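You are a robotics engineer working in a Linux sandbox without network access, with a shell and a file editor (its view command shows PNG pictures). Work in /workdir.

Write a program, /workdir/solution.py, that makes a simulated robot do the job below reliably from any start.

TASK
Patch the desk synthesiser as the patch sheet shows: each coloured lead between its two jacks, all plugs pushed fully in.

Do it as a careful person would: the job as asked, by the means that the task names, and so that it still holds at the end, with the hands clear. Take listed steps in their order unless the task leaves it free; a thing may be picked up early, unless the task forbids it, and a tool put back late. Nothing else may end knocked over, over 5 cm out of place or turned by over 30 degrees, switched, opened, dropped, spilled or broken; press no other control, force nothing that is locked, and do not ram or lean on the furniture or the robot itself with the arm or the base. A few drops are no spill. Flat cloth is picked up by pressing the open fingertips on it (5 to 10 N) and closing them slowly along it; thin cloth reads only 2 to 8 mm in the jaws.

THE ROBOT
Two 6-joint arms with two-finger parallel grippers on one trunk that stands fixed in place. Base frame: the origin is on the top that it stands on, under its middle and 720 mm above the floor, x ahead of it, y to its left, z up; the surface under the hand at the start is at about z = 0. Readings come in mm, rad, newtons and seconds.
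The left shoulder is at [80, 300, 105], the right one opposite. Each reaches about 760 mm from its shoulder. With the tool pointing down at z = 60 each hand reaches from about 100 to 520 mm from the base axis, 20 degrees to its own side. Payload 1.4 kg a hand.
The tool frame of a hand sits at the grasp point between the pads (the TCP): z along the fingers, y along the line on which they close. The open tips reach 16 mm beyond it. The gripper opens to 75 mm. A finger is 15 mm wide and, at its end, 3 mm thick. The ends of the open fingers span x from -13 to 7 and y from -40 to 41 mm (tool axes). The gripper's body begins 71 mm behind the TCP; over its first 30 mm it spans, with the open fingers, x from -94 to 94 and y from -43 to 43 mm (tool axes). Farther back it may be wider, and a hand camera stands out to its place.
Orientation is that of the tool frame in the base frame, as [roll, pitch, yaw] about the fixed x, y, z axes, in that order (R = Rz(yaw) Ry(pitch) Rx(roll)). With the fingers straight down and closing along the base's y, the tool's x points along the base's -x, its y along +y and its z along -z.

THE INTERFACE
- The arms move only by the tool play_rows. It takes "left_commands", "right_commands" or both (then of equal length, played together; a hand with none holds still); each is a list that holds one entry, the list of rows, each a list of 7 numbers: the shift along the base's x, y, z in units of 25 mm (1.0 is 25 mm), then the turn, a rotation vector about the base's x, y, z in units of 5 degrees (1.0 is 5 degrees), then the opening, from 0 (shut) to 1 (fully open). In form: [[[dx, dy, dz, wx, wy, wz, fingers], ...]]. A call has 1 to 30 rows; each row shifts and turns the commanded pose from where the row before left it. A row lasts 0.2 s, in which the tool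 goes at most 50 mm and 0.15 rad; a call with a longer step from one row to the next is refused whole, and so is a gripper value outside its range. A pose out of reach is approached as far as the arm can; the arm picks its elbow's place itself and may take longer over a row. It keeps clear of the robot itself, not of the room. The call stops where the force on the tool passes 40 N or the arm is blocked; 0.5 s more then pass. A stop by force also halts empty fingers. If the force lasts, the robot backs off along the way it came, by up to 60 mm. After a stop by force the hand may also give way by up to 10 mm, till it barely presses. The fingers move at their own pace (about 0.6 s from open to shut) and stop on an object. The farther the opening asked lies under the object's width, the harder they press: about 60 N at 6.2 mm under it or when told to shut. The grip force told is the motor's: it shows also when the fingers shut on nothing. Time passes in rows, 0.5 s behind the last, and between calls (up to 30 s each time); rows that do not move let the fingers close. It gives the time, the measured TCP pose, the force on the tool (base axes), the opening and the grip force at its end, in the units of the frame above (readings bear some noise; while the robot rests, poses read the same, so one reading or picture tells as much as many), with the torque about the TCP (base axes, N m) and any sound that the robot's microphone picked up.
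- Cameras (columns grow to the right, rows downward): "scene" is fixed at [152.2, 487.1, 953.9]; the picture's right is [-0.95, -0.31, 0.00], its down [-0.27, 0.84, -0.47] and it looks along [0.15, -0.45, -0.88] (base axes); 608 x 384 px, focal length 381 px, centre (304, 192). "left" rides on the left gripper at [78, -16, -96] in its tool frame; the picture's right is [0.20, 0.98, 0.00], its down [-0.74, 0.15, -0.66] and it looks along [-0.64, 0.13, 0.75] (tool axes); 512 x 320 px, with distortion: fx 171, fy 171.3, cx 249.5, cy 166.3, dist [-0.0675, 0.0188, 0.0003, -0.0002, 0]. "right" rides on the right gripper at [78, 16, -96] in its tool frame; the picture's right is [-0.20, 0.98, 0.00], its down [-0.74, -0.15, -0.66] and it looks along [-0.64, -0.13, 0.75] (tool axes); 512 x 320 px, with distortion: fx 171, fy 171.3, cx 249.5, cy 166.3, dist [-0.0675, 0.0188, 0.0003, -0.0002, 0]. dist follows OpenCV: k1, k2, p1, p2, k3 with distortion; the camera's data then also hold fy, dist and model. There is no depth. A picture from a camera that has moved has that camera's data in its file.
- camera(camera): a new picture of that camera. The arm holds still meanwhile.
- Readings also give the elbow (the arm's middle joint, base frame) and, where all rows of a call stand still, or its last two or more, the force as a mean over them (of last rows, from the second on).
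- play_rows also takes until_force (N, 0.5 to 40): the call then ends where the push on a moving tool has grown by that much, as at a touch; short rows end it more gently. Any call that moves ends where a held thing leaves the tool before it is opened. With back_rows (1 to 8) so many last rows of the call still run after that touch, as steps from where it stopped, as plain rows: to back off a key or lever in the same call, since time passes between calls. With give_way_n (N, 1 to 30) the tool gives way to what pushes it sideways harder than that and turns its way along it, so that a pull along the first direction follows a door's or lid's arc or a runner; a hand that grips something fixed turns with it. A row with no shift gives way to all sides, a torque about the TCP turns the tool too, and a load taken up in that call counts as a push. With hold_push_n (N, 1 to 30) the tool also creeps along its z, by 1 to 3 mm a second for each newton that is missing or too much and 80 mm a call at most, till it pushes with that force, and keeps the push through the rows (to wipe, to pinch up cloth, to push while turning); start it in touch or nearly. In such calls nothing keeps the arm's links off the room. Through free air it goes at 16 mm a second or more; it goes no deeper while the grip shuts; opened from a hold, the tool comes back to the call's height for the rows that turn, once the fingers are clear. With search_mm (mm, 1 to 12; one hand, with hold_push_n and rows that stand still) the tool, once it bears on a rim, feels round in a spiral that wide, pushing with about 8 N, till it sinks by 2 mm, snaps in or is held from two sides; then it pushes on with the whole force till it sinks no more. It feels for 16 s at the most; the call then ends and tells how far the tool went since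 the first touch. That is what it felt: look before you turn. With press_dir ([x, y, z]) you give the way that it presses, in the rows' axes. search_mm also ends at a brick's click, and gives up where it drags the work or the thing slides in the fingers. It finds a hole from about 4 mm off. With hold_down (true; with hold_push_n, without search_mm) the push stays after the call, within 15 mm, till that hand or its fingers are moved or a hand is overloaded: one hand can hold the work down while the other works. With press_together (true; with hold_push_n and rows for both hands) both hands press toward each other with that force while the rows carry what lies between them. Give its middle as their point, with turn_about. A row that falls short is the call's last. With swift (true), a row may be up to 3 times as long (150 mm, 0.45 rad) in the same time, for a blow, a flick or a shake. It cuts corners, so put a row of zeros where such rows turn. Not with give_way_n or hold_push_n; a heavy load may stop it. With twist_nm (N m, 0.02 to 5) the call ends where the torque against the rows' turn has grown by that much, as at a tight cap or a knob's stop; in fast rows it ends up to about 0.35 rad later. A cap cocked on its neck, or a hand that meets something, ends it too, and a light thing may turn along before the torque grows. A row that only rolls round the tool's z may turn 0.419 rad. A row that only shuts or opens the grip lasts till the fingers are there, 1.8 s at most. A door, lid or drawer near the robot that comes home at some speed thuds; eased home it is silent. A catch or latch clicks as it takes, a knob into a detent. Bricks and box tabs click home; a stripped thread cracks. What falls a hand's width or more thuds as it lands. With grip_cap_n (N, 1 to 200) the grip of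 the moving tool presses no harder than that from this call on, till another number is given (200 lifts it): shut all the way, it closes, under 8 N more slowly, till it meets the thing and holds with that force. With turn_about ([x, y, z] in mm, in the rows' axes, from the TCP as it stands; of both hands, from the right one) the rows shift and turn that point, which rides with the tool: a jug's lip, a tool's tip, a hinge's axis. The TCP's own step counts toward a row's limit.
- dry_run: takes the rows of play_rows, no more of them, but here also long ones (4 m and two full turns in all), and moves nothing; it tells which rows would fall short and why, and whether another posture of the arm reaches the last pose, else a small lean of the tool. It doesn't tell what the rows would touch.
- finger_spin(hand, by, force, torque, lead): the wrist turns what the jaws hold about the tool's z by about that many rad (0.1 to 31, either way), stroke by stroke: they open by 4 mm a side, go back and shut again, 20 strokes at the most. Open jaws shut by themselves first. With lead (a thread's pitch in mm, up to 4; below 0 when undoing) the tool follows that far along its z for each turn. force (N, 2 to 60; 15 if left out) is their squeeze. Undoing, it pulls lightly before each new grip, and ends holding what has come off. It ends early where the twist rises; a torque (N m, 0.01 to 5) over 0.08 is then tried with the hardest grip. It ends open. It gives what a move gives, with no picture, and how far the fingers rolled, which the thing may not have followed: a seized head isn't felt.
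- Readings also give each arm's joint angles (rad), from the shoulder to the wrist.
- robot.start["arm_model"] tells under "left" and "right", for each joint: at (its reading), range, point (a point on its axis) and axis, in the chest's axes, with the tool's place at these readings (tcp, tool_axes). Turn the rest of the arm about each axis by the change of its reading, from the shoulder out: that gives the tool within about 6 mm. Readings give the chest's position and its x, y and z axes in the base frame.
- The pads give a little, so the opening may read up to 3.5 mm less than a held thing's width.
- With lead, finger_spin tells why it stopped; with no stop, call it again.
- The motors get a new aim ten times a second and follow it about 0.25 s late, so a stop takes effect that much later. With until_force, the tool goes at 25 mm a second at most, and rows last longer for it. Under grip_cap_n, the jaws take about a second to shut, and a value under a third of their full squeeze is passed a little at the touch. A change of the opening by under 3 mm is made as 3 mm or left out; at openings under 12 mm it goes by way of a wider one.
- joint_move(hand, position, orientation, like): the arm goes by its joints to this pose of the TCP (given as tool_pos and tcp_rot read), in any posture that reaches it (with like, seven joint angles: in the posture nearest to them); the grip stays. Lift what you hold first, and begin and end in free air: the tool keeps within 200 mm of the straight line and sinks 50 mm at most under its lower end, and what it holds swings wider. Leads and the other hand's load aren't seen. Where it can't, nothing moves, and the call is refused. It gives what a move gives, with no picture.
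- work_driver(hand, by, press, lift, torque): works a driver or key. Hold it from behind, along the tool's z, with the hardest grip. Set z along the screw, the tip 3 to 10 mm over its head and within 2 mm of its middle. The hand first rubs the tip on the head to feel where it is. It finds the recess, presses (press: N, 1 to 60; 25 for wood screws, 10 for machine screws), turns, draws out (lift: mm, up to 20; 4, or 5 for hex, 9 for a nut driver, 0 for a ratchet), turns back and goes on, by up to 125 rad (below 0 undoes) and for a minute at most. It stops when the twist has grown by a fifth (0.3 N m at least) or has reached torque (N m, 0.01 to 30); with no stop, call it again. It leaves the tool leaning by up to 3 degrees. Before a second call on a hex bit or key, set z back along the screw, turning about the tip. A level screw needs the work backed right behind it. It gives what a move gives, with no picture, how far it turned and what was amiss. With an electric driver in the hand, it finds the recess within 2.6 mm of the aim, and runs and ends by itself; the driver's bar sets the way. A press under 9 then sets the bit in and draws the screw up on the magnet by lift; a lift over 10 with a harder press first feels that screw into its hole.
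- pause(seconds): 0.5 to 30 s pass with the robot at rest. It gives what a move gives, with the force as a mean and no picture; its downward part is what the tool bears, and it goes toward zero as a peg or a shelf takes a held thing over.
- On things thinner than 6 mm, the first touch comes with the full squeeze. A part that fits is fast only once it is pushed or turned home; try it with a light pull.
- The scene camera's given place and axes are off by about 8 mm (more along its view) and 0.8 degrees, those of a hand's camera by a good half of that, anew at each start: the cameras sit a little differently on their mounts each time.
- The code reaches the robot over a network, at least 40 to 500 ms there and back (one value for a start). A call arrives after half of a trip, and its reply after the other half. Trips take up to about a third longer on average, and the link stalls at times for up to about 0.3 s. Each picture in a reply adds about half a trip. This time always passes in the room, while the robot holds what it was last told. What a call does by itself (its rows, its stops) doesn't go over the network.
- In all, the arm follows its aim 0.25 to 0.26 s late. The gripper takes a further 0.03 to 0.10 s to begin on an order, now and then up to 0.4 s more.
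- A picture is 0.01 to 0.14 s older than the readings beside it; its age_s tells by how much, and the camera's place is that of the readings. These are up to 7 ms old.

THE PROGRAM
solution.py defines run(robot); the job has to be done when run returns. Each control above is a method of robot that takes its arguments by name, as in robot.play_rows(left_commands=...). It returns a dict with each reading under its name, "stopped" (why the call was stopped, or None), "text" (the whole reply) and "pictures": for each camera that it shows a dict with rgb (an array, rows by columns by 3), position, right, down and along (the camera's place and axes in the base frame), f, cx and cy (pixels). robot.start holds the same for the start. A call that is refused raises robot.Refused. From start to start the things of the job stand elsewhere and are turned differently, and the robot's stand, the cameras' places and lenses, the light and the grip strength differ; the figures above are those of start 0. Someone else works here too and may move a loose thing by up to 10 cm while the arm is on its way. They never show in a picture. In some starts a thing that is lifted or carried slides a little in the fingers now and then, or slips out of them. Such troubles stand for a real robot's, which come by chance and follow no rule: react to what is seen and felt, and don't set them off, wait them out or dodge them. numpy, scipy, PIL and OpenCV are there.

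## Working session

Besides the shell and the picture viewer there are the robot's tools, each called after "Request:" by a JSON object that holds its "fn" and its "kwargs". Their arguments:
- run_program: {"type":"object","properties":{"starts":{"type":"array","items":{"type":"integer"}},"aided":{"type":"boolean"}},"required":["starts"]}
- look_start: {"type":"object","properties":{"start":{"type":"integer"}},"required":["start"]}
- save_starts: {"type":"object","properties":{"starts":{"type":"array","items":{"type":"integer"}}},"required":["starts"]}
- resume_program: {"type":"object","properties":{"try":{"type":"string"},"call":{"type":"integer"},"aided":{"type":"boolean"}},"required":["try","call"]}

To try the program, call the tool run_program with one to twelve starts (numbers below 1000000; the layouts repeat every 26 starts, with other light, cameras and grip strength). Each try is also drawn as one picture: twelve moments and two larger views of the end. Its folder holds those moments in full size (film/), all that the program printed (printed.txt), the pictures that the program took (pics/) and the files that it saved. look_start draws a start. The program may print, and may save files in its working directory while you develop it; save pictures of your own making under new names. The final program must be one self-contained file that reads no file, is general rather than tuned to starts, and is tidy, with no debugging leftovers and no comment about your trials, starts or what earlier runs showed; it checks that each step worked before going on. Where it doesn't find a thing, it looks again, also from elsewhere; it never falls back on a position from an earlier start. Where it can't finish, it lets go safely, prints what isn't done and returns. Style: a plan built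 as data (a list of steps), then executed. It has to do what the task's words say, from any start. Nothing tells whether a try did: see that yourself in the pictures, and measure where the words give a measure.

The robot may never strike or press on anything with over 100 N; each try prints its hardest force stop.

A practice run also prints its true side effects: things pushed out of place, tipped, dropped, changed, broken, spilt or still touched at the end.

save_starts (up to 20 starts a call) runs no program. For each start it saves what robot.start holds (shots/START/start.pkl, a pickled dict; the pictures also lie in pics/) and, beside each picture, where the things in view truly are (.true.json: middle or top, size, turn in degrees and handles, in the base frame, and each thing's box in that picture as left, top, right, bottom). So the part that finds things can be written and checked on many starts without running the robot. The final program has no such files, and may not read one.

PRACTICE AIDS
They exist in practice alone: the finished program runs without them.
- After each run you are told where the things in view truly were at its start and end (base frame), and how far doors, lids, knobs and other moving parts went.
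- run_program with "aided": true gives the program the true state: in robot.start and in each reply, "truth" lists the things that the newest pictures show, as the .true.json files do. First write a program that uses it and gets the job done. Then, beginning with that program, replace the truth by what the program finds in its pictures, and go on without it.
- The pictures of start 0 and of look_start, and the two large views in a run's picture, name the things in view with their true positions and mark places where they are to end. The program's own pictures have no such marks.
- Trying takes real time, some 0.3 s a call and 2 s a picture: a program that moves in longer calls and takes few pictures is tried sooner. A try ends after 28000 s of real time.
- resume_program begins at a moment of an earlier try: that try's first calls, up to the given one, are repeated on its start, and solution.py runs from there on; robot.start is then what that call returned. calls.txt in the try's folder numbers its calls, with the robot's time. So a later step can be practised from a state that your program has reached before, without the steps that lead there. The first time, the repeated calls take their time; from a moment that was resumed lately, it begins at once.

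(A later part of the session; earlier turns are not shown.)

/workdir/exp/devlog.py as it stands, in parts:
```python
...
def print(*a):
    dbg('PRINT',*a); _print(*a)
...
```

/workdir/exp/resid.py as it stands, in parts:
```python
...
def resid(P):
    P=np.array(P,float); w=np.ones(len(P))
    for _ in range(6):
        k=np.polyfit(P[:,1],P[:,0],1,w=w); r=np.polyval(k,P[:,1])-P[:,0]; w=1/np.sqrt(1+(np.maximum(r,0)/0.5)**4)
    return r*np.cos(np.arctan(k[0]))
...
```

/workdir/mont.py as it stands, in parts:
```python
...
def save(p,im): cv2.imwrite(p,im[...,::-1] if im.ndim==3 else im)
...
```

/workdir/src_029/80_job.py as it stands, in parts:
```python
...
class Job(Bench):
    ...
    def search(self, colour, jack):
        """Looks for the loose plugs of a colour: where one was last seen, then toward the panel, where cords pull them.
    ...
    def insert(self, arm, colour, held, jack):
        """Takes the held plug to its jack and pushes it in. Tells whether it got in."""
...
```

```bash
cd /workdir; python3 - <<'P'
import glob,re
for d in sorted(glob.glob('runs/01[5-9]_*')+glob.glob('runs/02[0-8]_*')):
    try: L=open(d+'/dbg.txt').read().split('\n')
    except: continue
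    for i,l in enumerate(L):
        if ' gripped ' in l:
            prev=[x for x in L[max(0,i-3):i] if 'seating' in x]
            if not prev: continue
            m=re.search(r'seating (\d+) \[\s*(\S+)',prev[-1]); out=float(m[2])
            if out<5:
                print('==',d[5:]); 
                j=i
                while 'seating' not in L[j] and j<i+12: j+=1
                k=next(k for k in range(i,0,-1) if 'seating '+m[1]+' ' in L[k])
                for x in L[k:j+1]: print('   ',x[:120])
P
```

```text
== 018_start1
    [112] seating 11 [2.55 0.42] 0.96
    [119] gripped 10.6 [-3.51 -0.   11.25] [-2.24  0.   12.82]
    [120] press [13.45 15.  ] [15.35 -0.19  1.19] [-8.7 -0.2  2.1] 
    [121] press [17.35 18.  ] [15.65 -0.22  1.11] [-8.1  0.4  3.1] 
    [122] press [17.65 21.  ] [22.38 -0.92  1.52] [-7.6 -0.2  0.4] 
    [123] press [24.38 24.  ] [40.57 -3.27  3.04] [-3.3  0.2 -3.3] 
    [124] press [37.87  0.  ] [39.16 -3.39  1.49] [-1.   0.1 -0.2] 
    [127] panel moved [15.58 -7.07 -0.04 -0.    0.    0.09] 0.63
    [127] seating 11 [1.01 0.53] 0.96
== 018_start10
    [506] seating 8 [ 2.9  -0.12] 0.94
    [516] gripped 10.6 [-1.8   0.   10.92] [-2.24  0.   12.82]
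    [517] press [13.1 15. ] [15.49  1.71  0.77] [-8.2  1.3  2. ] 
    [518] press [17.49 18.  ] [15.82  1.82  0.73] [-7.3 -0.2  4. ] 
    [519] press [17.82 21.  ] [15.81  1.81  0.6 ] [-8.7  1.7  3.2] 
    [520] press [17.81 24.  ] [15.81  1.81  0.6 ] [-9.2  2.3  2. ] 
    [521] press [17.81 27.  ] [17.93  1.3   0.31] [-8.6  1.7  2. ] 
    [522] press [15.23  0.  ] [14.84 -0.86 -0.07] [ 1.5 -2.1  1. ] 
    [525] seating 8 [0.59 0.08] 0.96
== 018_start10
    [643] seating 8 [3.27 0.2 ] 0.94
    [653] gripped 10.6 [-3.87  0.   10.76] [-2.24  0.   12.82]
    [654] press [12.73 15.  ] [15.47  0.92  1.01] [-7.8  1.7  0.7] 
    [655] press [17.47 18.  ] [15.76  1.13  0.84] [-10.3   1.    1.1] 
    [656] press [17.76 21.  ] [15.79  1.02  0.9 ] [-9.1  0.5  1.6] 
    [657] press [17.79 24.  ] [15.81  0.96  0.86] [-9.7  1.9  1.5] 
    [658] press [17.81 27.  ] [16.04  0.83  0.82] [-9.2  2.9  0.4] 
    [659] press [13.34  0.  ] [13.1  -1.49  0.23] [-0.5  0.4 -0.5] 
    [664] seating 8 [ 0.87 -0.02] 0.95
== 018_start14
    [222] seating 11 [2.97 0.4 ] 0.96
    [229] panel weak 0.29 5
    [229] gripped 10.5 [-2.61 -0.   11.08] [-2.24  0.   12.82]
    [230] press [13.03 15.  ] [14.97  0.65  0.95] [-5.1  1.1  0. ] snap
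    [231] press [12.27  0.  ] [12.89  0.64  0.05] [ 0.6 -0.3  0.4] 
    [235] seating 11 [1.15 0.45] 0.96
== 018_start16
    [189] seating 11 [2.6  0.21] 0.96
    [196] gripped 10.6 [-2.33 -0.   11.24] [-2.24  0.   12.82]
    [197] press [13.4 15. ] [15.   -0.66  0.92] [-7.6  0.3  0.5] 
    [198] press [17. 18.] [15.42 -0.89  0.86] [-8.4  0.9  2.4] 
    [199] press [17.42 21.  ] [22.62 -2.34  1.66] [-4.6 -0.2  1.5] 
    [200] press [24.62 24.  ] [39.92 -4.8   3.48] [-3.8 -0.9 -2. ] 
    [201] press [37.22  0.  ] [38.13 -3.71  1.85] [-1.3 -1.4  2.2] 
    [204] panel moved [18.3  -4.46 -0.22 -0.01 -0.    0.06] 0.59
    [204] seating 11 [1.62 0.21] 0.96
== 018_start21
    [236] seating 9 [2.66 0.18] 0.97
    [243] gripped 10.6 [-1.99 -0.   11.09] [-2.24  0.   12.82]
    [244] press [13.34 15.  ] [14.93  0.21  0.98] [-7.8 -0.3  3.2] 
    [245] press [16.93 18.  ] [15.15  0.09  0.94] [-9.2  0.2  4.1] 
    [246] press [17.15 21.  ] [15.11  0.16  0.89] [-7.5 -0.1  1.8] 
    [247] press [17.11 24.  ] [15.89 -0.16  0.89] [-9.1 -0.4  3.8] 
    [248] PRINT orange lead into ENVELOPE OUT: the right arm was stopped: stopped in row 16 (right hand): the arm was blocke
    [248] STEP orange lead into ENVELOPE OUT
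    [252] seating 9 [2.34 0.25] 0.96
== 018_start7
    [114] seating 4 [ 0.62 -0.04] 0.96
    [124] gripped 10.6 [-2.86 -0.   12.29] [-2.24  0.   12.82]
    [125] press [ 9.38 -8.  ] [ 8.06  1.58 -0.6 ] [ 4.  -1.3  0. ] 
    [126] press [  4.06 -12.  ] [-23.53  -0.94  -9.22] [1.2 4.5 0. ] pop
    [127] press [-12.   0.] [-10.82  -1.94  -3.06] [1.6 6.1 0.1] 
    [132] hold [-0.52 -0.1 ] 0.79 10.6
    [133] PRINT red lead into SEQUENCER PITCH: the right arm was stopped: right hand out of reach, approached as far as the 
    [133] STEP red lead into SEQUENCER PITCH
    [137] seating 0 [38.51 -3.22] 0.49
== 018_start7
    [179] seating 4 [0.68 0.02] 0.96
    [189] gripped 10.6 [-3.21  0.   10.74] [-2.24  0.   12.82]
    [190] press [ 9.32 -8.  ] [ 8.2   1.66 -0.67] [ 3.5 -0.3 -0.8] 
    [191] press [  4.2 -12. ] [-23.62   0.77  -8.62] [-0.2 -1.5 -0.9] pop
    [192] press [-12.   0.] [-14.06  -0.73  -5.1 ] [0.  1.5 0.1] 
    [196] PRINT red lead into SEQUENCER PITCH: the right arm was stopped: right hand out of reach, approached as far as the 
    [196] STEP red lead into SEQUENCER PITCH
    [199] seating 0 [0.01 0.01] -0.38
== 018_start7
    [513] seating 4 [0.5  0.13] 0.96
    [523] gripped 10.6 [-4.23  0.   11.37] [-2.24  0.   12.82]
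    [524] press [ 9.5 -8. ] [ 8.85  1.71 -0.44] [ 5.   1.9 -0.4] 
    [525] press [  4.85 -12.  ] [-20.62  -0.88  -9.12] [1.2 0.2 0.1] pop
    [526] press [-12.   0.] [-9.93 -1.96 -3.88] [0.5 2.2 0.2] 
    [531] panel weak 0.26 5
    [531] hold [-0.49 -0.27] 0.72 10.6
    [532] aimed [0. 0.] [-6.05 -1.08  0.46]
    [533] press [15 16] [21.51 -3.3   0.37] [-8.4  0.8  1.4] snap
    [534] press [18.81  0.  ] [16.57 -1.48 -0.49] [-1.1 -2.   1.8] 
    [537] seating 0 [ 0.63 -0.67] 0.85
== 020_start0
    [264] seating 11 [3.02 0.44] 0.96
    [271] panel weak 0.3 5
    [271] gripped 10.6 [-3.15  0.   11.67] [-2.24  0.   12.82]
    [272] press [12.98 15.  ] [15.24 -0.44  1.02] [-9.5 -1.2 -1.7] snap
    [273] press [17.24 13.  ] [15.43 -0.66  0.81] [-10.9  -0.5   1.2] 
    [274] press [12.73  0.  ] [13.12  1.25 -0.05] [ 0.3 -0.1 -0.2] 
    [278] seating 11 [0.93 0.13] 0.96
== 020_start10
    [352] seating 4 [ 0.82 -0.27] 0.96
    [363] gripped 10.4 [-2.84 -0.   10.97] [-2.24  0.   12.82]
    [364] press [ 9.18 -8.  ] [ 8.74 -1.6  -0.81] [ 4.  -1.4  0. ] 
    [365] press [  4.74 -12.  ] [-25.64   3.75 -15.23] [-0.6  0.7  0.1] pop
    [366] press [-12.   0.] [-12.31  -0.52  -0.84] [ 1.2 -0.2  0.8] 
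    [371] hold [-0.58  0.04] 0.8 10.4
    [372] aimed -9 [0. 0.] [-9.81 -0.32 -1.93]
    [373] aimed -6 [0. 0.] [-7.96 -0.64 -1.54]
    [374] aimed -3 [0. 0.] [-2.99 -0.18 -0.57]
    [375] aimed 0.5 [0. 0.] [-0.32 -0.55 -0.49]
    [376] press [15 16] [14.5  -0.05  0.96] [-10.4   1.1  -0.6] snap
    [377] press [16.5 13. ] [14.39 -0.29  0.71] [-9.   1.3  1.8] 
    [378] press [11.69  0.  ] [12.14 -0.26 -0.08] [ 1.9 -0.6 -0.2] 
    [381] seating 1 [ 0.63 -0.28] 0.96
== 020_start16
    [285] seating 9 [3.24 0.33] 0.96
    [292] gripped 10.6 [-2.13 -0.   11.96] [-2.24  0.   12.82]
    [293] press [12.75 15.  ] [15.05 -0.87  0.92] [-7.8  0.1  2.1] snap
    [294] press [17.05 13.  ] [15.31 -1.01  0.86] [-7.6  1.3  1.5] 
    [295] press [12.61  0.  ] [12.22  1.22 -0.03] [0.2 0.8 0.9] 
    [298] seating 9 [1.21 0.22] 0.96
== 020_start17
    [253] seating 0 [ 2.25 -0.25] 0.96
    [260] panel weak 0.33 5
    [260] gripped 10.5 [-3.06  0.    9.71] [-2.24  0.   12.82]
    [261] press [13.75 15.  ] [15.88  0.86  0.58] [-7.1 -0.5  1.9] 
    [262] press [13.18  0.  ] [13.87 -0.08 -0.1 ] [ 0.4 -0.2 -0.5] 
    [265] seating 0 [ 0.32 -0.46] 0.96
== 020_start20
    [117] seating 8 [ 2.6 -0.2] 0.96
    [124] gripped 10.4 [-3.07  0.   11.23] [-2.24  0.   12.82]
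    [125] press [13.4 15. ] [15.69 -2.24  1.19] [-6.8  0.4  2.1] 
    [126] press [12.99  0.  ] [12.83 -0.2   0.4 ] [-0.7 -1.2  0. ] 
    [129] seating 8 [1.33 0.02] 0.96
== 020_start22
    [88] seating 5 [2.34 0.32] 0.95
    [95] gripped 10.6 [-3.59  0.    9.71] [-2.24  0.   12.82]
    [96] press [13.66 15.  ] [15.96  1.54  0.71] [-7.4 -0.6  1.6] snap
    [97] press [17.96 13.  ] [16.38  1.75  0.51] [-9.8 -0.4  1.1] 
    [98] press [13.68  0.  ] [13.69 -0.28 -0.02] [ 0.4 -1.8  0.6] 
    [101] seating 5 [0.64 0.13] 0.93
== 020_start7
    [128] seating 4 [0.44 0.34] 0.95
    [139] gripped 10.6 [-3.26 -0.   10.81] [-2.24  0.   12.82]
    [140] press [ 9.56 -8.  ] [ 9.07  1.7  -0.57] [ 2.8 -0.9 -0.1] 
    [141] press [  5.07 -12.  ] [-22.83  -1.65 -12.9 ] [-0.5 -1.6 -0.2] pop
    [142] press [-12.   0.] [-11.73  -1.83  -6.42] [ 0.7  1.6 -0.6] 
    [147] hold [-0.65 -0.21] 0.81 10.6
    [148] aimed -9 [0. 0.] [-10.21  -2.    -3.45]
    [149] aimed -6 [0. 0.] [-6.36  4.01  2.76]
    [150] aimed -3 [0. 0.] [-2.57  0.02 -1.49]
    [151] aimed 0.5 [0. 0.] [ 1.17 -1.88 -2.27]
    [152] aimed 1.5 [0. 0.] [ 0.87 -0.5   0.96]
    [153] PRINT red lead into SEQUENCER PITCH: the right arm was stopped: stopped in row 16 (right hand): the force on the t
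    [153] STEP red lead into SEQUENCER PITCH
    [157] seating 0 [ 0.89 -0.03] 0.96
== 021_start28
    [246] seating 9 [ 2.59 -0.05] 0.96
    [253] gripped 10.8 [-3.94 -0.    8.97] [-2.24  0.   12.82]
    [254] press [13.41 15.  ] [16.17 -2.02  0.92] [-6.2  1.5  2.4] 
    [255] press [13.47  0.  ] [13.9  -0.36  0.01] [-0.3 -0.2 -0.5] 
    [258] seating 9 [1.05 0.02] 0.96
== 021_start33
    [118] seating 4 [0.36 0.23] 0.96
    [129] gripped 10.4 [-1.62 -0.   10.7 ] [-2.24  0.   12.82]
    [130] press [ 9.64 -8.  ] [ 7.74  1.79 -0.8 ] [4.8 1.9 1. ] 
    [131] press [  3.74 -12.  ] [-24.38  -2.93 -10.75] [-0.8 -0.8  0. ] pop
    [132] press [-12.   0.] [-12.15  -2.26  -5.45] [ 1.   0.7 -0.8] 
    [137] hold [-1.4  -0.47] 0.81 10.4
    [138] aimed -9 [0. 0.] [-10.25  -1.29  -3.87]
    [139] aimed -6 [0. 0.] [-6.85  2.04  0.5 ]
    [140] aimed -3 [0. 0.] [-2.13  0.17  0.35]
    [141] aimed 0.5 [0. 0.] [ 0.51 -0.89  0.54]
    [142] press [15 16] [18.3  -2.42 -0.07] [-10.5  -4.3   0.2] 
    [143] stuck [ 9.43 -0.27 -0.3 ]
    [144] press [20.3 18. ] [22.85 -2.13 -0.04] [-10.8   0.6   2.3] snap
    [145] press [24.85 13.  ] [23.32 -2.27 -0.33] [-12.1  -0.6   2.2] 
== 021_start33
    [149] seating 0 [ 2.23 -0.54] 0.96
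    [156] gripped 10.4 [-2.3   0.   11.34] [-2.24  0.   12.82]
    [157] press [13.77 15.  ] [18.38 -2.54 -0.31] [-8.3  0.8  2.1] 
    [158] press [15.68  0.  ] [14.22 -0.59 -0.32] [-1.6 -3.2  0.8] 
    [162] seating 0 [0.91 0.05] 0.96
== 021_start36
    [107] seating 5 [-9.34  3.66] -0.11
    [115] gripped 0.0 [-3.23 -0.   12.04] [-2.24  0.   12.82]
    [116] press [8. 0.] [ 7.94  0.39 -0.  ] [-0.5  0.1  0.6] 
    [118] PRINT blue lead into FILTER IN: the fingers found no plug in FILTER IN
    [118] STEP blue lead into FILTER IN
    [121] left sees b0.94/0.00+0(315,131,-37)
    [121] take blue [315.9  131.32] -37.27 left (False, 28, 12, 0, 28.0) 0.32 5
    [123] left sees b0.95/0.00+0(315,131,-36)
    [126] touch 0.12 [-1.9  1.3  8.5]
    [126] down [0.23 1.05 0.09] 0.12
    [132] PRINT blue lead into FILTER IN: the left arm fell short of [301. 136.  40.]
    [132] STEP yellow lead into ENVELOPE GATE
    [134] take yellow [ 487.47 -187.76] 30.2 right (False, 28, 0, 0, 28.0) -0.19 8
    [139] right sees y0.97/0.00+0(487,-185,30) y0.97/0.00+0(506,-220,30)
== 021_start38
    [181] seating 10 [ 2.18 -0.07] 0.95
    [188] gripped 10.4 [-3.27  0.   10.2 ] [-2.24  0.   12.82]
    [189] press [13.82 15.  ] [15.69 -0.12  0.91] [-6.7  1.9 -0.7] 
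    [190] press [12.99  0.  ] [13.85 -0.51  0.24] [1.1 1.8 0. ] 
    [193] seating 10 [ 0.47 -0.21] 0.95
== 021_start44
    [234] seating 7 [ 2.08 -0.21] 0.96
    [241] gripped 10.6 [-3.61  0.   11.61] [-2.24  0.   12.82]
    [242] press [13.92 15.  ] [16.4  -2.44  0.88] [-8.8  0.   0.2] 
    [243] press [13.7  0. ] [13.83 -0.23  0.08] [-0.6  1.3  1. ] 
    [246] seating 7 [ 0.48 -0.43] 0.96
== 021_start44
    [267] seating 11 [2.09 0.41] 0.96
    [274] panel weak 0.31 5
    [274] gripped 10.6 [-2.64 -0.   11.54] [-2.24  0.   12.82]
    [275] press [13.91 15.  ] [15.41 -1.37  1.15] [-9.7  1.6  2.6] 
    [276] press [12.71  0.  ] [12.58  1.14  0.05] [-0.8 -0.2  0.7] 
    [279] seating 11 [1.04 0.29] 0.96
== 021_start44
    [304] seating 9 [ 3.43 -0.15] 0.96
    [311] gripped 10.6 [-3.67  0.   10.12] [-2.24  0.   12.82]
    [312] press [12.57 15.  ] [15.08 -1.64  1.2 ] [-4.9  0.  -0.7] snap
    [313] press [17.08 13.  ] [15.4  -1.82  0.85] [-8.5  0.7  1.6] 
    [314] press [12.7  0. ] [12.24  0.95 -0.22] [ 0.4 -0.2 -0.1] 
    [317] seating 9 [ 1.05 -0.13] 0.96
== 021_start49
    [361] seating 11 [3.83 0.37] 0.96
    [368] panel weak 0.32 5
    [368] gripped 10.3 [-1.72 -0.   12.75] [-2.24  0.   12.82]
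    [369] press [12.17 15.  ] [14.78 -0.53  1.24] [-7.6  0.8  0.7] snap
    [370] press [16.78 13.  ] [15.18 -0.56  1.05] [-8.2  1.5  3.1] 
    [371] press [12.48  0.  ] [13.04 -0.03  0.01] [1.  1.  0.6] 
    [375] seating 11 [1.39 0.11] 0.96
== 021_start50
    [162] seating 3 [2.58 0.01] 0.94
    [169] gripped 10.4 [-2.56 -0.   12.29] [-2.24  0.   12.82]
    [170] press [13.42 15.  ] [14.45 -1.73  0.67] [-8.5 -0.5  1.3] 
    [171] press [11.75  0.  ] [12.49 -0.6   0.23] [-0.5 -0.3  0.8] 
    [174] seating 3 [ 1.25 -0.05] 0.94
== 021_start50
    [482] seating 1 [ 2.28 -0.03] 0.93
    [493] panel weak 0.31 5
    [493] panel moved [ 9.66  2.74  0.63  0.    0.01 -0.02] 0.31
    [493] gripped 10.4 [-3.67 -0.   11.29] [-2.24  0.   12.82]
    [494] press [13.72 15.  ] [15.14 -1.56  0.66] [-5.  -1.6  0.6] 
    [495] press [12.44  0.  ] [13.43 -0.02 -0.05] [ 0.3  0.2 -0.5] 
    [498] seating 1 [ 0.66 -0.13] 0.92
== 022_start53
    [218] seating 0 [ 2.04 -0.06] 0.96
    [225] panel weak 0.32 5
    [225] gripped 10.6 [-2.29  0.   11.18] [-2.24  0.   12.82]
    [226] press [13.96 15.  ] [16.32  0.74  1.09] [-8.9  1.6  2. ] 
    [227] press [13.62  0.  ] [13.9  -0.59  0.27] [-1.3  1.   0.6] 
    [230] seating 0 [ 0.34 -0.26] 0.96
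== 022_start53
    [254] seating 2 [2.23 0.16] 0.96
    [261] gripped 10.6 [-3.41 -0.   11.  ] [-2.24  0.   12.82]
    [262] press [13.77 15.  ] [16.17  1.49  1.06] [-8.5  0.7  1.7] 
    [263] press [13.47  0.  ] [13.82  0.12  0.26] [ 0.1 -0.6  0.1] 
    [266] seating 2 [ 0.61 -0.12] 0.96
== 022_start55
    [180] seating 0 [ 2.84 -0.58] 0.96
    [187] gripped 10.5 [-1.34  0.   10.19] [-2.24  0.   12.82]
    [188] press [13.16 15.  ] [15.6   0.02  0.9 ] [-5.7 -0.5  2.5] 
    [189] press [12.9  0. ] [13.29 -0.61 -0.02] [-0.4 -0.3 -0.8] 
    [192] seating 0 [ 0.68 -0.31] 0.96
== 022_start55
    [215] seating 2 [ 2.55 -0.  ] 0.96
    [222] gripped 10.5 [-2.51 -0.   11.65] [-2.24  0.   12.82]
    [223] press [13.45 15.  ] [15.48  0.72  0.73] [-8.6  1.1  1.5] 
    [224] press [12.78  0.  ] [13.27  0.06 -0.06] [-0.4  0.6  0.9] 
    [227] seating 2 [0.56 0.07] 0.96
== 022_start58
    [238] seating 0 [ 2.55 -0.52] 0.96
    [245] gripped 10.4 [-2.72  0.   11.57] [-2.24  0.   12.82]
    [246] press [13.45 15.  ] [15.52  0.49  1.18] [-7.  -0.7  0. ] 
    [247] press [12.82  0.  ] [13.19 -0.16  0.23] [ 1.  -1.3 -1.9] 
    [250] seating 0 [ 0.68 -0.4 ] 0.96
== 022_start58
    [299] seating 11 [2.16 0.41] 0.96
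    [306] panel weak 0.31 5
    [306] gripped 10.7 [-2.37 -0.   10.64] [-2.24  0.   12.82]
    [307] press [13.84 15.  ] [16.02 -1.74  1.09] [-7.  -0.3  2.7] 
    [308] press [13.32  0.  ] [13.34  0.42  0.39] [1.4 0.6 1.1] 
    [311] seating 11 [0.71 0.09] 0.96
== 023_start59
    [92] seating 4 [ 0.79 -0.22] 0.95
    [103] gripped 10.6 [-3.57 -0.   10.77] [-2.24  0.   12.82]
    [104] press [ 9.21 -8.  ] [ 9.28 -1.66 -0.74] [3.8 1.7 0. ] 
    [105] press [  5.28 -12.  ] [-17.61   7.43 -12.07] [-0.2 -0.6 -0.3] pop
    [106] press [-12.   0.] [-12.13  -0.75  -0.57] [ 1.  -0.7  0.3] 
    [111] hold [ 0.34 -0.1 ] 0.94 10.6
    [112] aimed -9 [0. 0.] [-9.06  0.73 -0.08]
    [113] aimed -6 [0. 0.] [-8.11  1.08 -1.29]
    [114] aimed -3 [0. 0.] [-1.74  0.16  1.19]
< truncated lines 292-421 >
...aimed 0.5 [0. 0.] [ 0.27 -1.27  1.32]
    [144] aimed 1.5 [0. 0.] [ 1.78 -0.1  -0.99]
    [145] press [15 16] [22.61 -3.44  0.42] [-9.7 -2.2 -0.9] snap
    [146] press [24.61 13.  ] [23.18 -3.61 -0.25] [-10.2   0.8   2.9] 
    [147] press [20.48  0.  ] [18.01 -1.33 -0.38] [-2.7 -1.7  1.3] 
== 024_start92
    [312] seating 11 [3.6  0.37] 0.95
    [319] panel weak 0.32 5
    [319] gripped 10.4 [-2.7  -0.   12.04] [-2.24  0.   12.82]
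    [320] press [12.4 15. ] [14.51  0.64  0.59] [-7.2  0.6  1.9] snap
    [321] press [16.51 13.  ] [14.69  0.67  0.7 ] [-9.1 -0.4  1.4] 
    [322] press [11.99  0.  ] [12.67  1.43  0.03] [ 1.2 -0.4  0. ] 
    [326] seating 11 [1.26 0.43] 0.96
== 024_start97
    [242] seating 7 [ 2.6  -0.14] 0.95
    [249] gripped 10.6 [-3.09  0.   11.21] [-2.24  0.   12.82]
    [250] press [13.4 15. ] [15.45 -1.06  0.25] [-7.5  1.2  1.4] 
    [251] press [12.75  0.  ] [12.67  0.01 -0.07] [ 0.1 -0.1 -0.2] 
    [254] seating 7 [ 0.48 -0.11] 0.95
== 024_start97
    [285] seating 11 [3.43 0.72] 0.96
    [292] panel weak 0.3 5
    [292] gripped 10.6 [-2.78 -0.   11.27] [-2.24  0.   12.82]
    [293] press [12.57 15.  ] [14.9  -1.14  0.94] [-6.1 -0.2 -0.6] 
    [294] press [12.2  0. ] [13.01 -0.92  0.23] [0.5 1.3 0. ] 
    [297] seating 11 [1.39 0.29] 0.96
== 024_start98
    [268] seating 9 [2.48 0.14] 0.96
    [275] gripped 10.4 [-3.26 -0.   11.27] [-2.24  0.   12.82]
    [276] press [13.52 15.  ] [15.97 -2.36  0.96] [-7.   0.5  1.5] 
    [277] press [13.27  0.  ] [13.26  0.11 -0.04] [-0.5 -0.6  0.7] 
    [280] seating 9 [ 0.8  -0.04] 0.96
== 024_start99
    [243] seating 9 [2.59 0.23] 0.96
    [250] gripped 10.6 [-1.59  0.   12.25] [-2.24  0.   12.82]
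    [251] press [13.41 15.  ] [15.93  0.01  1.14] [-6.1 -0.4  3.1] snap
    [252] press [17.93 13.  ] [16.11  0.07  0.89] [-9.3 -1.8  4.8] 
    [253] press [13.41  0.  ] [13.49  0.14  0.15] [-1.  -0.5  1.6] 
    [256] seating 9 [1.02 0.04] 0.96
== 025_start112
    [258] seating 11 [3.95 0.5 ] 0.96
    [266] panel weak 0.32 5
    [266] gripped 10.7 [-2.   -0.   11.37] [-2.24  0.   12.82]
    [267] press [12.05 15.  ] [19.36 -2.89  1.12] [-6.3 -1.2  0.2] 
    [268] press [16.66  0.  ] [14.73 -1.18 -0.29] [-1.6 -0.2  1.3] 
    [271] seating 11 [6.39 0.25] 0.95
== 025_start112
    [296] seating 11 [3.73 0.38] 0.96
    [303] panel weak 0.32 5
    [303] gripped 10.7 [-2.55  0.   11.32] [-2.24  0.   12.82]
    [304] press [12.27 15.  ] [18.42 -2.8   1.18] [-6.3 -0.1  0.5] 
    [305] press [20.42 18.  ] [20.19 -3.13  0.99] [-8.6 -1.2  3.5] 
    [306] press [22.19 21.  ] [19.41 -2.86  0.73] [-10.6  -1.9   3.8] 
    [308] PRINT orange lead into AMPLIFIER LEVEL: the right arm was stopped: stopped in row 14 (right hand): the arm was blo
    [308] STEP orange lead into AMPLIFIER LEVEL
    [312] seating 11 [0.01 0.01] -0.19
== 025_start112
    [342] seating 11 [2.99 0.42] 0.95
    [349] panel weak 0.31 5
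    [349] gripped 10.7 [-1.84 -0.   11.53] [-2.24  0.   12.82]
    [350] press [13.01 15.  ] [13.6  -1.54  0.88] [-8.1 -0.7  3.5] 
    [351] press [10.9  0. ] [11.12  0.56 -0.16] [0.8 0.6 2. ] 
    [354] seating 11 [3.06 0.32] 0.95
== 025_start112
    [354] seating 11 [3.06 0.32] 0.95
    [361] panel weak 0.32 5
    [361] gripped 10.7 [-1.71 -0.   12.59] [-2.24  0.   12.82]
    [362] press [12.94 15.  ] [13.74 -1.69  1.37] [-8.3 -1.6  3.1] 
    [363] press [11.04  0.  ] [11.31 -0.05  0.23] [0.  0.9 0.7] 
    [366] seating 11 [3.1  0.41] 0.95
== 025_start112
    [366] seating 11 [3.1  0.41] 0.95
    [373] panel weak 0.32 5
    [373] gripped 10.7 [-3.73  0.   11.52] [-2.24  0.   12.82]
    [374] press [ 6.9 -8. ] [ 6.29  2.08 -0.56] [1.6 0.2 0. ] 
    [375] press [  2.29 -12.  ] [-28.35  -3.72 -16.17] [-0.8  0.1 -0.4] pop
    [376] press [-12.   0.] [-11.23  -1.43  -1.57] [0.5 0.1 0.5] 
    [381] hold [0.72 0.42] 0.9 10.7
    [382] aimed -9 [0. 0.] [-8.68 -0.65  0.32]
    [383] aimed -6 [0. 0.] [-7.02 -0.13 -0.51]
    [384] aimed -3 [0. 0.] [-3.04  0.2   0.25]
    [385] aimed 0.5 [0. 0.] [-1.08 -0.51 -1.04]
    [386] aimed 1.5 [0. 0.] [-0.55 -0.05 -0.67]
    [387] aimed 1.5 [0. 0.] [-0.26 -1.05 -1.06]
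    [388] press [15 16] [12.75 -2.56  1.16] [-9.7 -2.2  3. ] snap
    [389] press [14.75 13.  ] [12.41 -2.74  0.84] [-9.2 -2.6  2.1] 
== 025_start112
    [393] seating 11 [3.73 0.11] 0.96
    [400] panel weak 0.32 5
    [400] gripped 10.7 [-3.48 -0.   11.22] [-2.24  0.   12.82]
    [401] press [12.27 15.  ] [13.02 -1.09  0.83] [-9.8 -2.1  4.3] 
    [402] press [10.32  0.  ] [10.03  1.15 -0.11] [1.4 1.3 2.3] 
    [405] seating 11 [3.84 0.27] 0.96
== 025_start112
    [405] seating 11 [3.84 0.27] 0.96
    [412] panel weak 0.31 5
    [412] gripped 10.7 [-2.41 -0.   11.41] [-2.24  0.   12.82]
    [413] press [12.16 15.  ] [12.84 -1.31  1.23] [-7.4 -1.6  3.5] 
    [414] press [10.14  0.  ] [10.37  0.89  0.22] [0.4 0.9 1.5] 
    [417] seating 11 [3.54 0.09] 0.96
== 025_start112
    [417] seating 11 [3.54 0.09] 0.96
    [424] panel weak 0.32 5
    [424] gripped 10.5 [-3.2   0.   10.98] [-2.24  0.   12.82]
    [425] press [ 6.46 -8.  ] [-26.94  -3.5  -19.09] [ 0.5  0.1 -0.4] pop
    [426] press [-12.   0.] [-12.86  -0.64  -2.82] [ 1.  -0.1 -0.1] 
    [431] hold [0.43 0.27] 0.95 10.3
    [432] aimed -9 [0. 0.] [-8.93 -0.28 -0.05]
    [433] aimed -6 [0. 0.] [-8.3  -0.56 -2.88]
    [434] aimed -3 [0. 0.] [-3.05 -0.01 -0.05]
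    [435] aimed 0.5 [0. 0.] [-2.24 -0.14 -0.27]
    [436] aimed 1.5 [0. 0.] [ 0.55 -0.17 -1.24]
    [437] aimed 1.5 [0. 0.] [2.96 0.5  0.04]
    [438] press [15 16] [15.7  -1.64  1.41] [-8.8 -1.8 -0.6] 
    [439] panel weak 0.32 5
    [439] stuck [12.3   0.28  0.08] 9.0
== 025_start112
    [445] seating 11 [4.72 0.37] 0.97
    [452] panel weak 0.33 5
    [452] gripped 10.7 [-2.55 -0.   11.55] [-2.24  0.   12.82]
    [453] press [11.28 15.  ] [12.99 -1.83  1.15] [-7.8 -1.3  2.7] 
    [454] press [14.99 18.  ] [13.17 -1.87  0.99] [-11.4  -2.5   2. ] 
    [455] press [15.17 21.  ] [13.48 -1.82  1.12] [-7.2 -1.6  3.2] 
    [457] PRINT orange lead into AMPLIFIER LEVEL: the right arm was stopped: stopped in row 13 (right hand): the arm was blo
    [457] STEP orange lead into ENVELOPE OUT
    [461] right sees o0.95/0.00+0(342,-404,-49)
    [461] take orange [ 342.49 -404.9 ] -49.57 right (False, 28, 0, 0, 28.0) -0.4 9
    [463] right sees o0.97/0.00+0(341,-405,-48)
    [466] touch -0.28 [-0.1  2.   9.6]
    [466] down [-0.32 -0.31 -0.26] -0.28
    [472] hold [-0.76  0.24] 0.97 10.7
    [473] aimed -9 [0. 0.] [-8.95  0.16 -0.24]
== 025_start112
    [484] seating 9 [2.66 0.23] 0.96
    [491] gripped 10.7 [-3.14  0.   11.96] [-2.24  0.   12.82]
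    [492] press [13.34 15.  ] [15.85 -1.56  0.89] [-8.3 -2.4  2.6] snap
    [493] press [17.85 13.  ] [16.09 -1.7   0.73] [-8.3 -1.5  4.2] 
    [494] press [13.39  0.  ] [13.19  0.71  0.09] [1.8 0.3 0.4] 
    [497] seating 9 [ 1.27 -0.  ] 0.96
== 025_start112
    [623] seating 8 [3.29 0.39] 0.94
    [630] gripped 10.7 [-0.9  -0.   12.48] [-2.24  0.   12.82]
    [631] press [12.71 15.  ] [13.19 -1.36  1.01] [-7.4 -1.   5. ] 
    [632] press [10.49  0.  ] [10.45  0.95  0.24] [0.5 1.1 2.1] 
    [635] seating 8 [1.73 0.46] 0.96
== 025_start112
    [745] seating 8 [2.69 0.64] 0.94
    [752] gripped 10.3 [-0.59 -0.   12.47] [-2.24  0.   12.82]
    [753] press [13.31 15.  ] [13.86 -1.58  0.87] [-7.7 -1.6  2.8] 
    [754] press [11.16  0.  ] [11.15  0.78 -0.14] [0.6 0.4 1. ] 
    [757] seating 8 [1.85 0.36] 0.96
== 025_start112
    [759] seating 9 [2.15 0.18] 0.96
    [766] gripped 10.7 [-2.22  0.   12.1 ] [-2.24  0.   12.82]
    [767] press [13.85 15.  ] [14.6  -2.57  1.26] [-7.3 -1.6  4.2] 
    [768] press [11.9  0. ] [11.98 -0.2   0.19] [0.  0.3 1.6] 
    [771] seating 9 [2.55 0.23] 0.96
== 025_start112
    [985] seating 8 [2.75 0.53] 0.93
    [992] gripped 10.7 [-0.38 -0.   13.14] [-2.24  0.   12.82]
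    [993] press [13.25 15.  ] [14.03 -1.36  0.97] [-9.4 -1.9  3.9] 
    [994] press [11.33  0.  ] [11.72  0.26  0.36] [2.4 2.8 3.6] 
    [997] seating 8 [1.51 0.44] 0.95
== 025_start112
    [1105] seating 8 [2.54 0.42] 0.95
    [1112] gripped 10.3 [-1.07 -0.   12.68] [-2.24  0.   12.82]
    [1113] press [13.46 15.  ] [14.48 -2.05  0.94] [-10.6  -3.3   0.6] 
    [1114] press [11.78  0.  ] [11.94  0.5   0.22] [-0.2  1.   1.7] 
    [1117] seating 8 [1.84 0.34] 0.96
== 025_start120
    [208] seating 11 [2.35 0.42] 0.96
    [215] panel weak 0.32 5
    [215] gripped 10.6 [-2.43 -0.   10.91] [-2.24  0.   12.82]
    [216] press [13.65 15.  ] [15.43 -0.72  1.1 ] [-6.9 -0.3  1.2] 
    [217] press [12.73  0.  ] [13.16  0.34  0.26] [-0.1 -0.6  0.4] 
    [220] seating 11 [1.26 0.43] 0.96
== 025_start120
    [243] seating 9 [2.9  0.19] 0.96
    [250] gripped 10.4 [-4.18  0.   10.69] [-2.24  0.   12.82]
    [251] press [13.1 15. ] [15.28 -1.47  1.  ] [-6.8 -0.9  1.3] 
    [252] press [12.58  0.  ] [12.81  0.05  0.46] [ 1.1 -0.1 -0.4] 
    [255] seating 9 [1.09 0.15] 0.96
== 025_start124
    [202] seating 1 [ 2.5  -0.84] 0.96
    [213] panel weak 0.3 5
    [213] gripped 10.6 [-2.98 -0.   10.86] [-2.24  0.   12.82]
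    [214] press [13.5 15. ] [15.6   2.09  1.17] [-7.7  0.5  0.1] snap
    [215] press [17.6 13. ] [15.87  2.35  1.02] [-9.3 -0.3  3.2] 
    [216] press [13.17  0.  ] [13.29 -0.27  0.26] [ 1.3 -0.7 -0.3] 
    [219] seating 1 [ 1.1 -0.3] 0.96
== 025_start124
    [268] seating 9 [2.22 0.06] 0.96
    [275] gripped 10.4 [-2.21  0.   11.35] [-2.24  0.   12.82]
    [276] press [13.78 15.  ] [16.18 -2.06  0.74] [-6.4  0.9  2. ] 
    [277] press [13.48  0.  ] [13.06  0.86 -0.01] [ 1.  -0.1  1.3] 
    [280] seating 9 [0.54 0.04] 0.96
== 025_start124
    [304] seating 10 [ 2.29 -0.1 ] 0.95
    [311] panel weak 0.32 5
    [311] gripped 10.6 [-1.98 -0.   11.67] [-2.24  0.   12.82]
    [312] press [13.71 15.  ] [16.48 -2.29  1.24] [-7.7  0.   1.3] 
    [313] press [13.78  0.  ] [13.68 -0.01  0.18] [-0.4  0.1 -0.5] 
    [316] seating 10 [0.69 0.07] 0.95
== 025_start127
    [309] seating 9 [2.26 0.04] 0.96
    [316] gripped 10.5 [-1.94 -0.   11.88] [-2.24  0.   12.82]
    [317] press [13.74 15.  ] [15.07 -0.87  0.89] [-6.3  0.2  0.5] 
    [318] press [12.37  0.  ] [12.66  0.5   0.17] [ 1.2 -0.5  1.6] 
    [321] seating 9 [1.29 0.09] 0.96
== 025_start128
    [151] seating 3 [ 2.37 -0.02] 0.93
    [158] gripped 10.7 [-2.84 -0.   12.63] [-2.24  0.   12.82]
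    [159] press [13.63 15.  ] [14.59 -2.05  0.53] [-8.8 -0.9  1. ] 
    [160] press [11.89  0.  ] [12.6  -0.53 -0.01] [-0.8  0.4  0.5] 
    [163] seating 3 [0.67 0.11] 0.92
== 027_start32
    [292] seating 11 [2.03 0.4 ] 0.96
    [299] panel weak 0.31 5
    [299] gripped 10.5 [-4.24 -0.   10.26] [-2.24  0.   12.82]
    [300] press [13.97 15.  ] [15.7  -1.49  1.  ] [-7.4 -0.7  1.3] 
    [301] press [13.  0.] [13.2   0.19  0.  ] [0.2 0.6 0.5] 
    [304] seating 11 [0.34 0.34] 0.96
== 027_start33
    [119] seating 4 [1.25 0.11] 0.96
    [130] gripped 10.4 [-3.71 -0.   10.54] [-2.24  0.   12.82]
    [131] press [ 8.75 -8.  ] [ 7.68  1.89 -0.42] [3.2 2.3 0.1] 
    [132] press [  3.68 -12.  ] [-20.64  -1.94  -9.93] [-0.2 -1.5 -0.5] pop
    [133] press [-12.   0.] [-9.59 -1.96 -4.14] [2.9 6.4 1.3] 
    [138] hold [-0.18  0.25] 0.95 10.4
    [139] aimed -9 [0. 0.] [-10.34  -1.6   -2.38]
    [140] aimed -6 [0. 0.] [-7.7   0.44 -0.07]
    [141] aimed -3 [0. 0.] [-2.92  0.41 -0.07]
    [142] aimed 0.5 [0. 0.] [0.56 1.43 0.88]
    [143] aimed 1.5 [0. 0.] [0.74 0.79 0.64]
    [144] press [15 16] [21.02 -3.18  0.22] [-8.6 -0.3 -0.3] snap
    [145] press [23.02 13.  ] [21.33 -3.78 -0.45] [-10.9  -0.6   1.9] 
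    [146] press [18.63  0.  ] [16.3  -1.35 -0.59] [-1.4  3.   1.1] 
== 027_start33
    [358] seating 11 [2.57 0.52] 0.95
    [365] panel weak 0.29 5
    [365] gripped 10.4 [-3.27  0.   11.21] [-2.24  0.   12.82]
    [366] press [13.43 15.  ] [14.82 -0.09  0.76] [-7.4 -0.7  1.4] 
    [367] press [12.12  0.  ] [12.68  0.49  0.13] [0.1 0.7 0.8] 
    [371] seating 11 [0.93 0.46] 0.96
== 027_start34
    [274] seating 9 [3.22 0.36] 0.96
    [281] gripped 10.4 [-3.13  0.   10.59] [-2.24  0.   12.82]
    [282] press [12.78 15.  ] [14.77 -1.66  1.11] [-7.5 -0.6  1.3] snap
    [283] press [16.77 13.  ] [14.98 -1.9   0.95] [-8.7  0.2  1.3] 
    [284] press [12.28  0.  ] [12.59  0.28  0.13] [2.1 0.9 1.3] 
    [287] seating 9 [1.01 0.06] 0.96
== 027_start7
    [148] seating 4 [0.63 0.09] 0.96
    [159] gripped 10.6 [-3.06 -0.   11.61] [-2.24  0.   12.82]
    [160] press [ 9.37 -8.  ] [ 8.4   1.58 -1.17] [3.1 0.5 1. ] 
    [161] press [  4.4 -12. ] [-22.31  -1.68 -12.42] [-1.2 -1.8  0.1] pop
    [162] press [-12.   0.] [-11.51  -2.04 -10.51] [ 1.4  2.1 -0.8] 
    [167] hold [-0.13  0.37] 0.96 10.6
    [168] aimed -9 [0. 0.] [-9.55  0.48  0.07]
    [169] aimed -6 [0. 0.] [-7.21  0.34 -0.5 ]
    [170] aimed -3 [0. 0.] [-3.85 -1.02 -0.57]
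    [171] aimed 0.5 [0. 0.] [ 1.78 -0.06  0.93]
    [172] press [15 16] [20.25 -2.57  0.08] [-7.8  0.5  0.3] snap
    [173] press [22.25 13.  ] [21.03 -3.01 -0.94] [-10.1  -4.2   3.1] 
    [174] press [18.33  0.  ] [16.18 -1.12 -0.67] [-0.8  0.5  1.2] 
    [177] seating 0 [ 0.43 -0.21] 0.96
== 028_start102
    [499] seating 5 [ 3.11 -0.06] 0.89
    [506] gripped 10.5 [-2.72 -0.   11.24] [-2.24  0.   12.82]
    [507] press [12.89 15.  ] [15.15 -1.69  0.42] [-7.8 -0.1  0.3] 
    [508] press [12.45  0.  ] [13.12 -0.32  0.04] [-0.7  0.3 -0.6] 
    [511] seating 5 [0.52 0.03] 0.88
== 028_start13
    [245] seating 2 [3.5  0.25] 0.96
    [252] gripped 10.5 [-2.49 -0.   11.57] [-2.24  0.   12.82]
    [253] press [12.5 15. ] [14.6  -0.19  0.82] [-6.3 -0.2  0.5] snap
    [254] press [16.6 13. ] [14.93 -0.21  0.68] [-8.3 -1.1  1.8] 
    [255] press [12.23  0.  ] [12.5  -0.99  0.26] [ 0.6  1.2 -0.4] 
    [258] seating 2 [ 0.86 -0.02] 0.96
== 028_start16
    [218] seating 11 [2.52 0.46] 0.96
    [225] gripped 10.6 [-3.21 -0.   11.99] [-2.24  0.   12.82]
    [226] press [13.48 15.  ] [15.51 -0.45  1.26] [-6.1 -0.6  2.4] 
    [227] press [12.81  0.  ] [13.35  0.36  0.18] [-2.  -1.3  1.1] 
    [230] seating 11 [0.73 0.11] 0.96
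== 028_start16
    [256] seating 9 [2.51 0.15] 0.96
    [263] gripped 10.6 [-3.46  0.   11.22] [-2.24  0.   12.82]
    [264] press [13.49 15.  ] [15.53 -1.06  0.94] [-6.7  0.1  2.9] snap
    [265] press [17.53 13.  ] [15.8  -1.17  0.8 ] [-9.9  1.   2.3] 
    [266] press [13.1  0. ] [12.95  1.09  0.07] [1.1 0.9 0.3] 
    [269] seating 9 [1.04 0.04] 0.96
== 028_start32
    [286] seating 9 [ 2.13 -0.12] 0.97
    [293] gripped 10.5 [-2.84  0.   11.78] [-2.24  0.   12.82]
    [294] press [13.87 15.  ] [16.24 -2.77  0.79] [-7.9 -2.1  3.5] 
    [295] press [13.54  0.  ] [14.02 -0.52  0.  ] [-0.9  0.2  1. ] 
    [298] seating 9 [0.62 0.12] 0.96
== 028_start42
    [249] seating 9 [3.29 0.41] 0.94
    [256] gripped 10.5 [-2.5   0.   11.23] [-2.24  0.   12.82]
    [257] press [12.71 15.  ] [15.27 -1.06  0.86] [-7.2  0.5  2.8] snap
    [258] press [17.27 13.  ] [15.58 -1.25  0.65] [-9.4 -1.3  3.6] 
    [259] press [12.88  0.  ] [13.03  0.22  0.1 ] [1.2 1.  0.7] 
    [262] seating 9 [0.91 0.17] 0.96
```

```bash
cd /workdir; cat > exp/resid2.py <<'P'
import sys,glob,pickle,re
import numpy as np
sys.path.insert(0,'exp')
from resid import resid
np.set_printoptions(linewidth=200,suppress=True,precision=2)
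JS=[0,1,2,3,5,7,8,9,10,11]; rows=[]; offs=[]
for d in sorted(glob.glob('runs/02[0-8]_*')):
    try: L=pickle.load(open(d+'/log.pkl','rb'))
    except Exception: continue
    if 'is patched' not in open(d+'/printed.txt').read(): continue
    dbg=open(d+'/dbg.txt').read()
    m=re.findall(r'\[(\d+)\] STEP check all',dbg)
    if not m: continue
    T=[];S=None
    for n,k,r in L[int(m[-1]):]:
        for t in r.get('truth') or []:
            if t['name']=='desk synthesiser': S=t
            if t['name'].endswith('plug') and t['centre'][2]>24 and all(abs(t['centre'][1]-u['centre'][1])>10 for u in T): T.append(t)
    T.sort(key=lambda t:-t['centre'][1])
    if len(T)<10 or S is None: continue
    P=np.array([t['centre'][:2] for t in T]); r=resid(P)
    k=np.polyfit(P[:,1],P[:,0]+r,1); off=(S['centre'][0]-np.polyval(k,S['centre'][1]))*np.cos(np.arctan(k[0])); offs.append(off)
    for j,x in zip(JS,r):
        ms=[(int(a),float(b),float(c)) for a,b,c in re.findall(r'\[(\d+)\] seating %d \[\s*(\S+)\s+\S+?\s*\] (\S+)'%j,dbg) if float(c)>.78]
        own=[b for a,b,c in ms if a<=int(m[0])]; fin=[b for a,b,c in ms if a>int(m[-1])]
        if own and fin: rows.append((j,x,own[-1],fin[0],len(own),off))
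R=np.array(rows); print('offset',np.mean(offs),np.std(offs),len(R))
for j in JS:
    a=R[R[:,0]==j]; print(j,'true %.2f'%a[:,1].mean(),'own',np.percentile(a[:,2],[5,25,50,75,90,100]),'final',np.percentile(a[:,3],[5,25,50,75,90,100]))
med={j:np.median(R[R[:,0]==j,2]) for j in JS}
for lo,hi in ((-1,0.25),(.25,.5),(.5,.75),(.75,1),(1,1.25),(1.25,1.5),(1.5,1.75),(1.75,3)):
    a=R[(R[:,2]>=lo)&(R[:,2]<hi)]; b=R[(R[:,3]>=lo)&(R[:,3]<hi)]
    print(lo,hi,'own n',len(a),'true %.2f +- %.2f'%(a[:,1].mean(),a[:,1].std()),'| final n',len(b),'true %.2f +- %.2f'%(b[:,1].mean(),b[:,1].std()))
print(R[R[:,1]>0.85])
np.save('tmp/seat.npy',R)
P
python3 exp/resid2.py; cat src/30_fingers.py | head -60; grep -n "PLUG_TIP\|def usual_hold" -A3 src/*.py | head -70
```

```text
offset 79.1038008545952 0.3040807825670882 870
0 true 0.20 own [-0.05  0.41  0.59  0.8   1.13  1.87] final [0.3  0.63 0.78 1.01 1.59 2.16]
1 true 0.09 own [0.38 0.73 0.89 1.07 1.33 1.97] final [0.54 0.73 0.9  1.07 1.27 1.74]
2 true -0.01 own [-0.06  0.23  0.44  0.62  0.88  1.32] final [0.14 0.42 0.61 0.76 0.92 1.7 ]
3 true 0.03 own [-0.13  0.03  0.27  0.54  0.74  1.88] final [0.03 0.41 0.57 0.7  0.86 1.58]
5 true -0.01 own [-0.44  0.08  0.4   0.56  0.75  1.22] final [0.04 0.3  0.49 0.64 0.79 1.35]
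7 true -0.00 own [-0.07  0.23  0.37  0.57  0.84  1.24] final [0.09 0.39 0.51 0.65 0.8  1.39]
8 true 0.11 own [0.15 0.52 0.77 1.04 1.28 1.71] final [0.44 0.81 1.07 1.25 1.5  2.16]
9 true 0.16 own [0.51 0.78 1.02 1.27 1.64 1.97] final [0.54 0.78 0.96 1.19 1.59 2.89]
10 true 0.07 own [0.07 0.24 0.37 0.64 0.85 1.65] final [0.22 0.41 0.6  0.9  1.09 1.91]
11 true 0.11 own [0.39 0.71 0.96 1.23 1.51 1.91] final [0.85 1.06 1.2  1.44 1.65 2.37]
-1 0.25 own n 167 true -0.03 +- 0.29 | final n 63 true -0.02 +- 0.28
0.25 0.5 own n 191 true 0.03 +- 0.29 | final n 138 true -0.01 +- 0.27
0.5 0.75 own n 194 true 0.03 +- 0.27 | final n 241 true 0.02 +- 0.25
0.75 1 own n 133 true 0.07 +- 0.32 | final n 174 true 0.01 +- 0.29
1 1.25 own n 99 true 0.14 +- 0.33 | final n 131 true 0.08 +- 0.31
1.25 1.5 own n 47 true 0.27 +- 0.40 | final n 64 true 0.30 +- 0.41
1.5 1.75 own n 27 true 0.52 +- 0.46 | final n 36 true 0.40 +- 0.37
1.75 3 own n 12 true 0.88 +- 0.49 | final n 22 true 0.84 +- 0.52
[[ 8.    0.97  1.69  2.02  1.   79.02]
 [ 9.    0.97  1.97  1.88  1.   79.02]
 [11.    1.    1.9   2.37  1.   79.16]
 [ 0.    1.23  1.09  0.99  1.   78.74]
 [ 9.    1.3   1.92  1.86  1.   78.74]
 [ 3.    0.98  0.12  0.44  1.   79.19]
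 [ 0.    0.95  0.91  1.26  2.   79.15]
 [10.    0.98  1.65  1.76  1.   79.15]
 [ 3.    1.42  0.33  1.45  1.   78.86]
 [ 0.    1.36  1.43  1.19  1.   78.58]
 [11.    1.09  1.3   1.61  1.   78.58]
 [11.    0.93  1.35  1.59  1.   78.88]
 [ 1.    0.88  1.56  1.74  1.   78.66]
 [10.    0.9   1.56  1.38  1.   78.79]
 [11.    0.91  1.52  1.63  1.   78.9 ]
 [ 7.    1.25  1.    1.39  1.   78.7 ]
 [ 7.    1.42  0.49  1.25  1.   79.02]
 [ 0.    0.98  0.61  1.44  1.   79.15]
 [ 9.    1.96  1.92  2.89  1.   79.15]
 [11.    0.98  1.76  1.86  1.   79.15]
 [ 9.    1.35  1.7   2.1   1.   79.43]
 [ 9.    0.93  1.77  1.46  1.   79.16]
 [11.    0.92  1.35  1.68  1.   79.16]
 [ 0.    1.74  0.98  1.94  1.   79.35]
 [ 3.    1.11  1.29  1.4   1.   79.35]
 [ 3.    1.15  1.88  1.55  1.   78.96]
 [ 0.    0.97  1.01  1.06  1.   79.01]
 [ 0.    1.78  1.54  1.89  1.   78.75]]
# ---------------------------------------------------------------- the fingers in their own camera

FULL_OPENING = 75.0


def fingertip(side, opening):
    """The corner of a finger's end that its camera sees outermost (tool frame)."""
    return np.array([5.5, side * (opening / 2 + 1.4), 15.5])


def find_fingertip(view, mount, side, opening):
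    """The pixel of a fingertip that stands dark against something bright, or None."""
    zoom, reach = 4, 22
    tip = fingertip(side, opening)
    guess, beyond = view.project(carry(inverse(mount), [tip, tip + (0, -side * 1.5, 10)]))
    outward = unit(beyond - guess)
    corner = np.round(guess).astype(int) - reach
    patch = view.rgb[corner[1]:corner[1] + 2 * reach, corner[0]:corner[0] + 2 * reach].max(-1).astype(np.float32)
    dark, bright = np.percentile(patch, (3, 70))
    if bright < 2 * dark + 30:
        return None
    patch = cv2.resize(patch, None, fx=zoom, fy=zoom, interpolation=cv2.INTER_CUBIC)
    labels, _ = ndimage.label(patch < dark + 0.55 * (bright - dark))
    finger = labels == 1 + np.argmax(np.bincount(labels.ravel())[1:])
    pixels = (np.argwhere(finger)[:, ::-1] + 0.5) / zoom - 0.5 + corner
    along = pixels @ outward
    end = pixels[along > along.max() - 2.5].mean(0)
    end += outward * (along.max() - end @ outward)
    return end if np.abs(end - guess).max() < reach - 3 else None
src/40_plugs.py:5:PLUG_RADIUS, PLUG_SHOULDER, PLUG_TIP = 6.0, 11.5, 25.5
src/40_plugs.py-6-CORD_RADIUS, CORD_STEP = 2.0, 10.0
src/40_plugs.py-7-GRIP_OPENING, CORD_OPENING = 28.0, 15.0  # of the fingers, when they come down about a plug or a cord
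src/40_plugs.py-8-PLUG_PROFILE = ((-60, 2), (-25.5, 2), (-25, 2.5), (-13.5, 4), (-13, PLUG_RADIUS), (PLUG_SHOULDER, PLUG_RADIUS))
--
src/75_insertion.py:10:    return nudge([*(jack_point(jack) + (depth - PLUG_TIP, *aside)), math.radians(roll), 0, 0])
src/75_insertion.py-11-
src/75_insertion.py-12-
src/75_insertion.py-13-def likeliest_hole(misses):
--
src/75_insertion.py:35:        return carry(to_panel @ self.arm.tool @ self.held, (PLUG_TIP, 0, 0)) - jack_point(self.jack)
src/75_insertion.py-36-
src/75_insertion.py-37-    def goal(self, depth):
src/75_insertion.py-38-        return self.panel @ jack_place(self.jack, depth, self.roll, self.aside) @ inverse(self.held)
--
src/80_job.py:47:def usual_hold(lean=LEAN):
src/80_job.py-48-    """The place of a plug in the tool frame when all has gone as planned."""
src/80_job.py-49-    return inverse(grasp_pose(Plug(None, lying(0, 0, 0)), Grasp(None, False, lean))) @ lying(0, 0, 0)
src/80_job.py-50-
```

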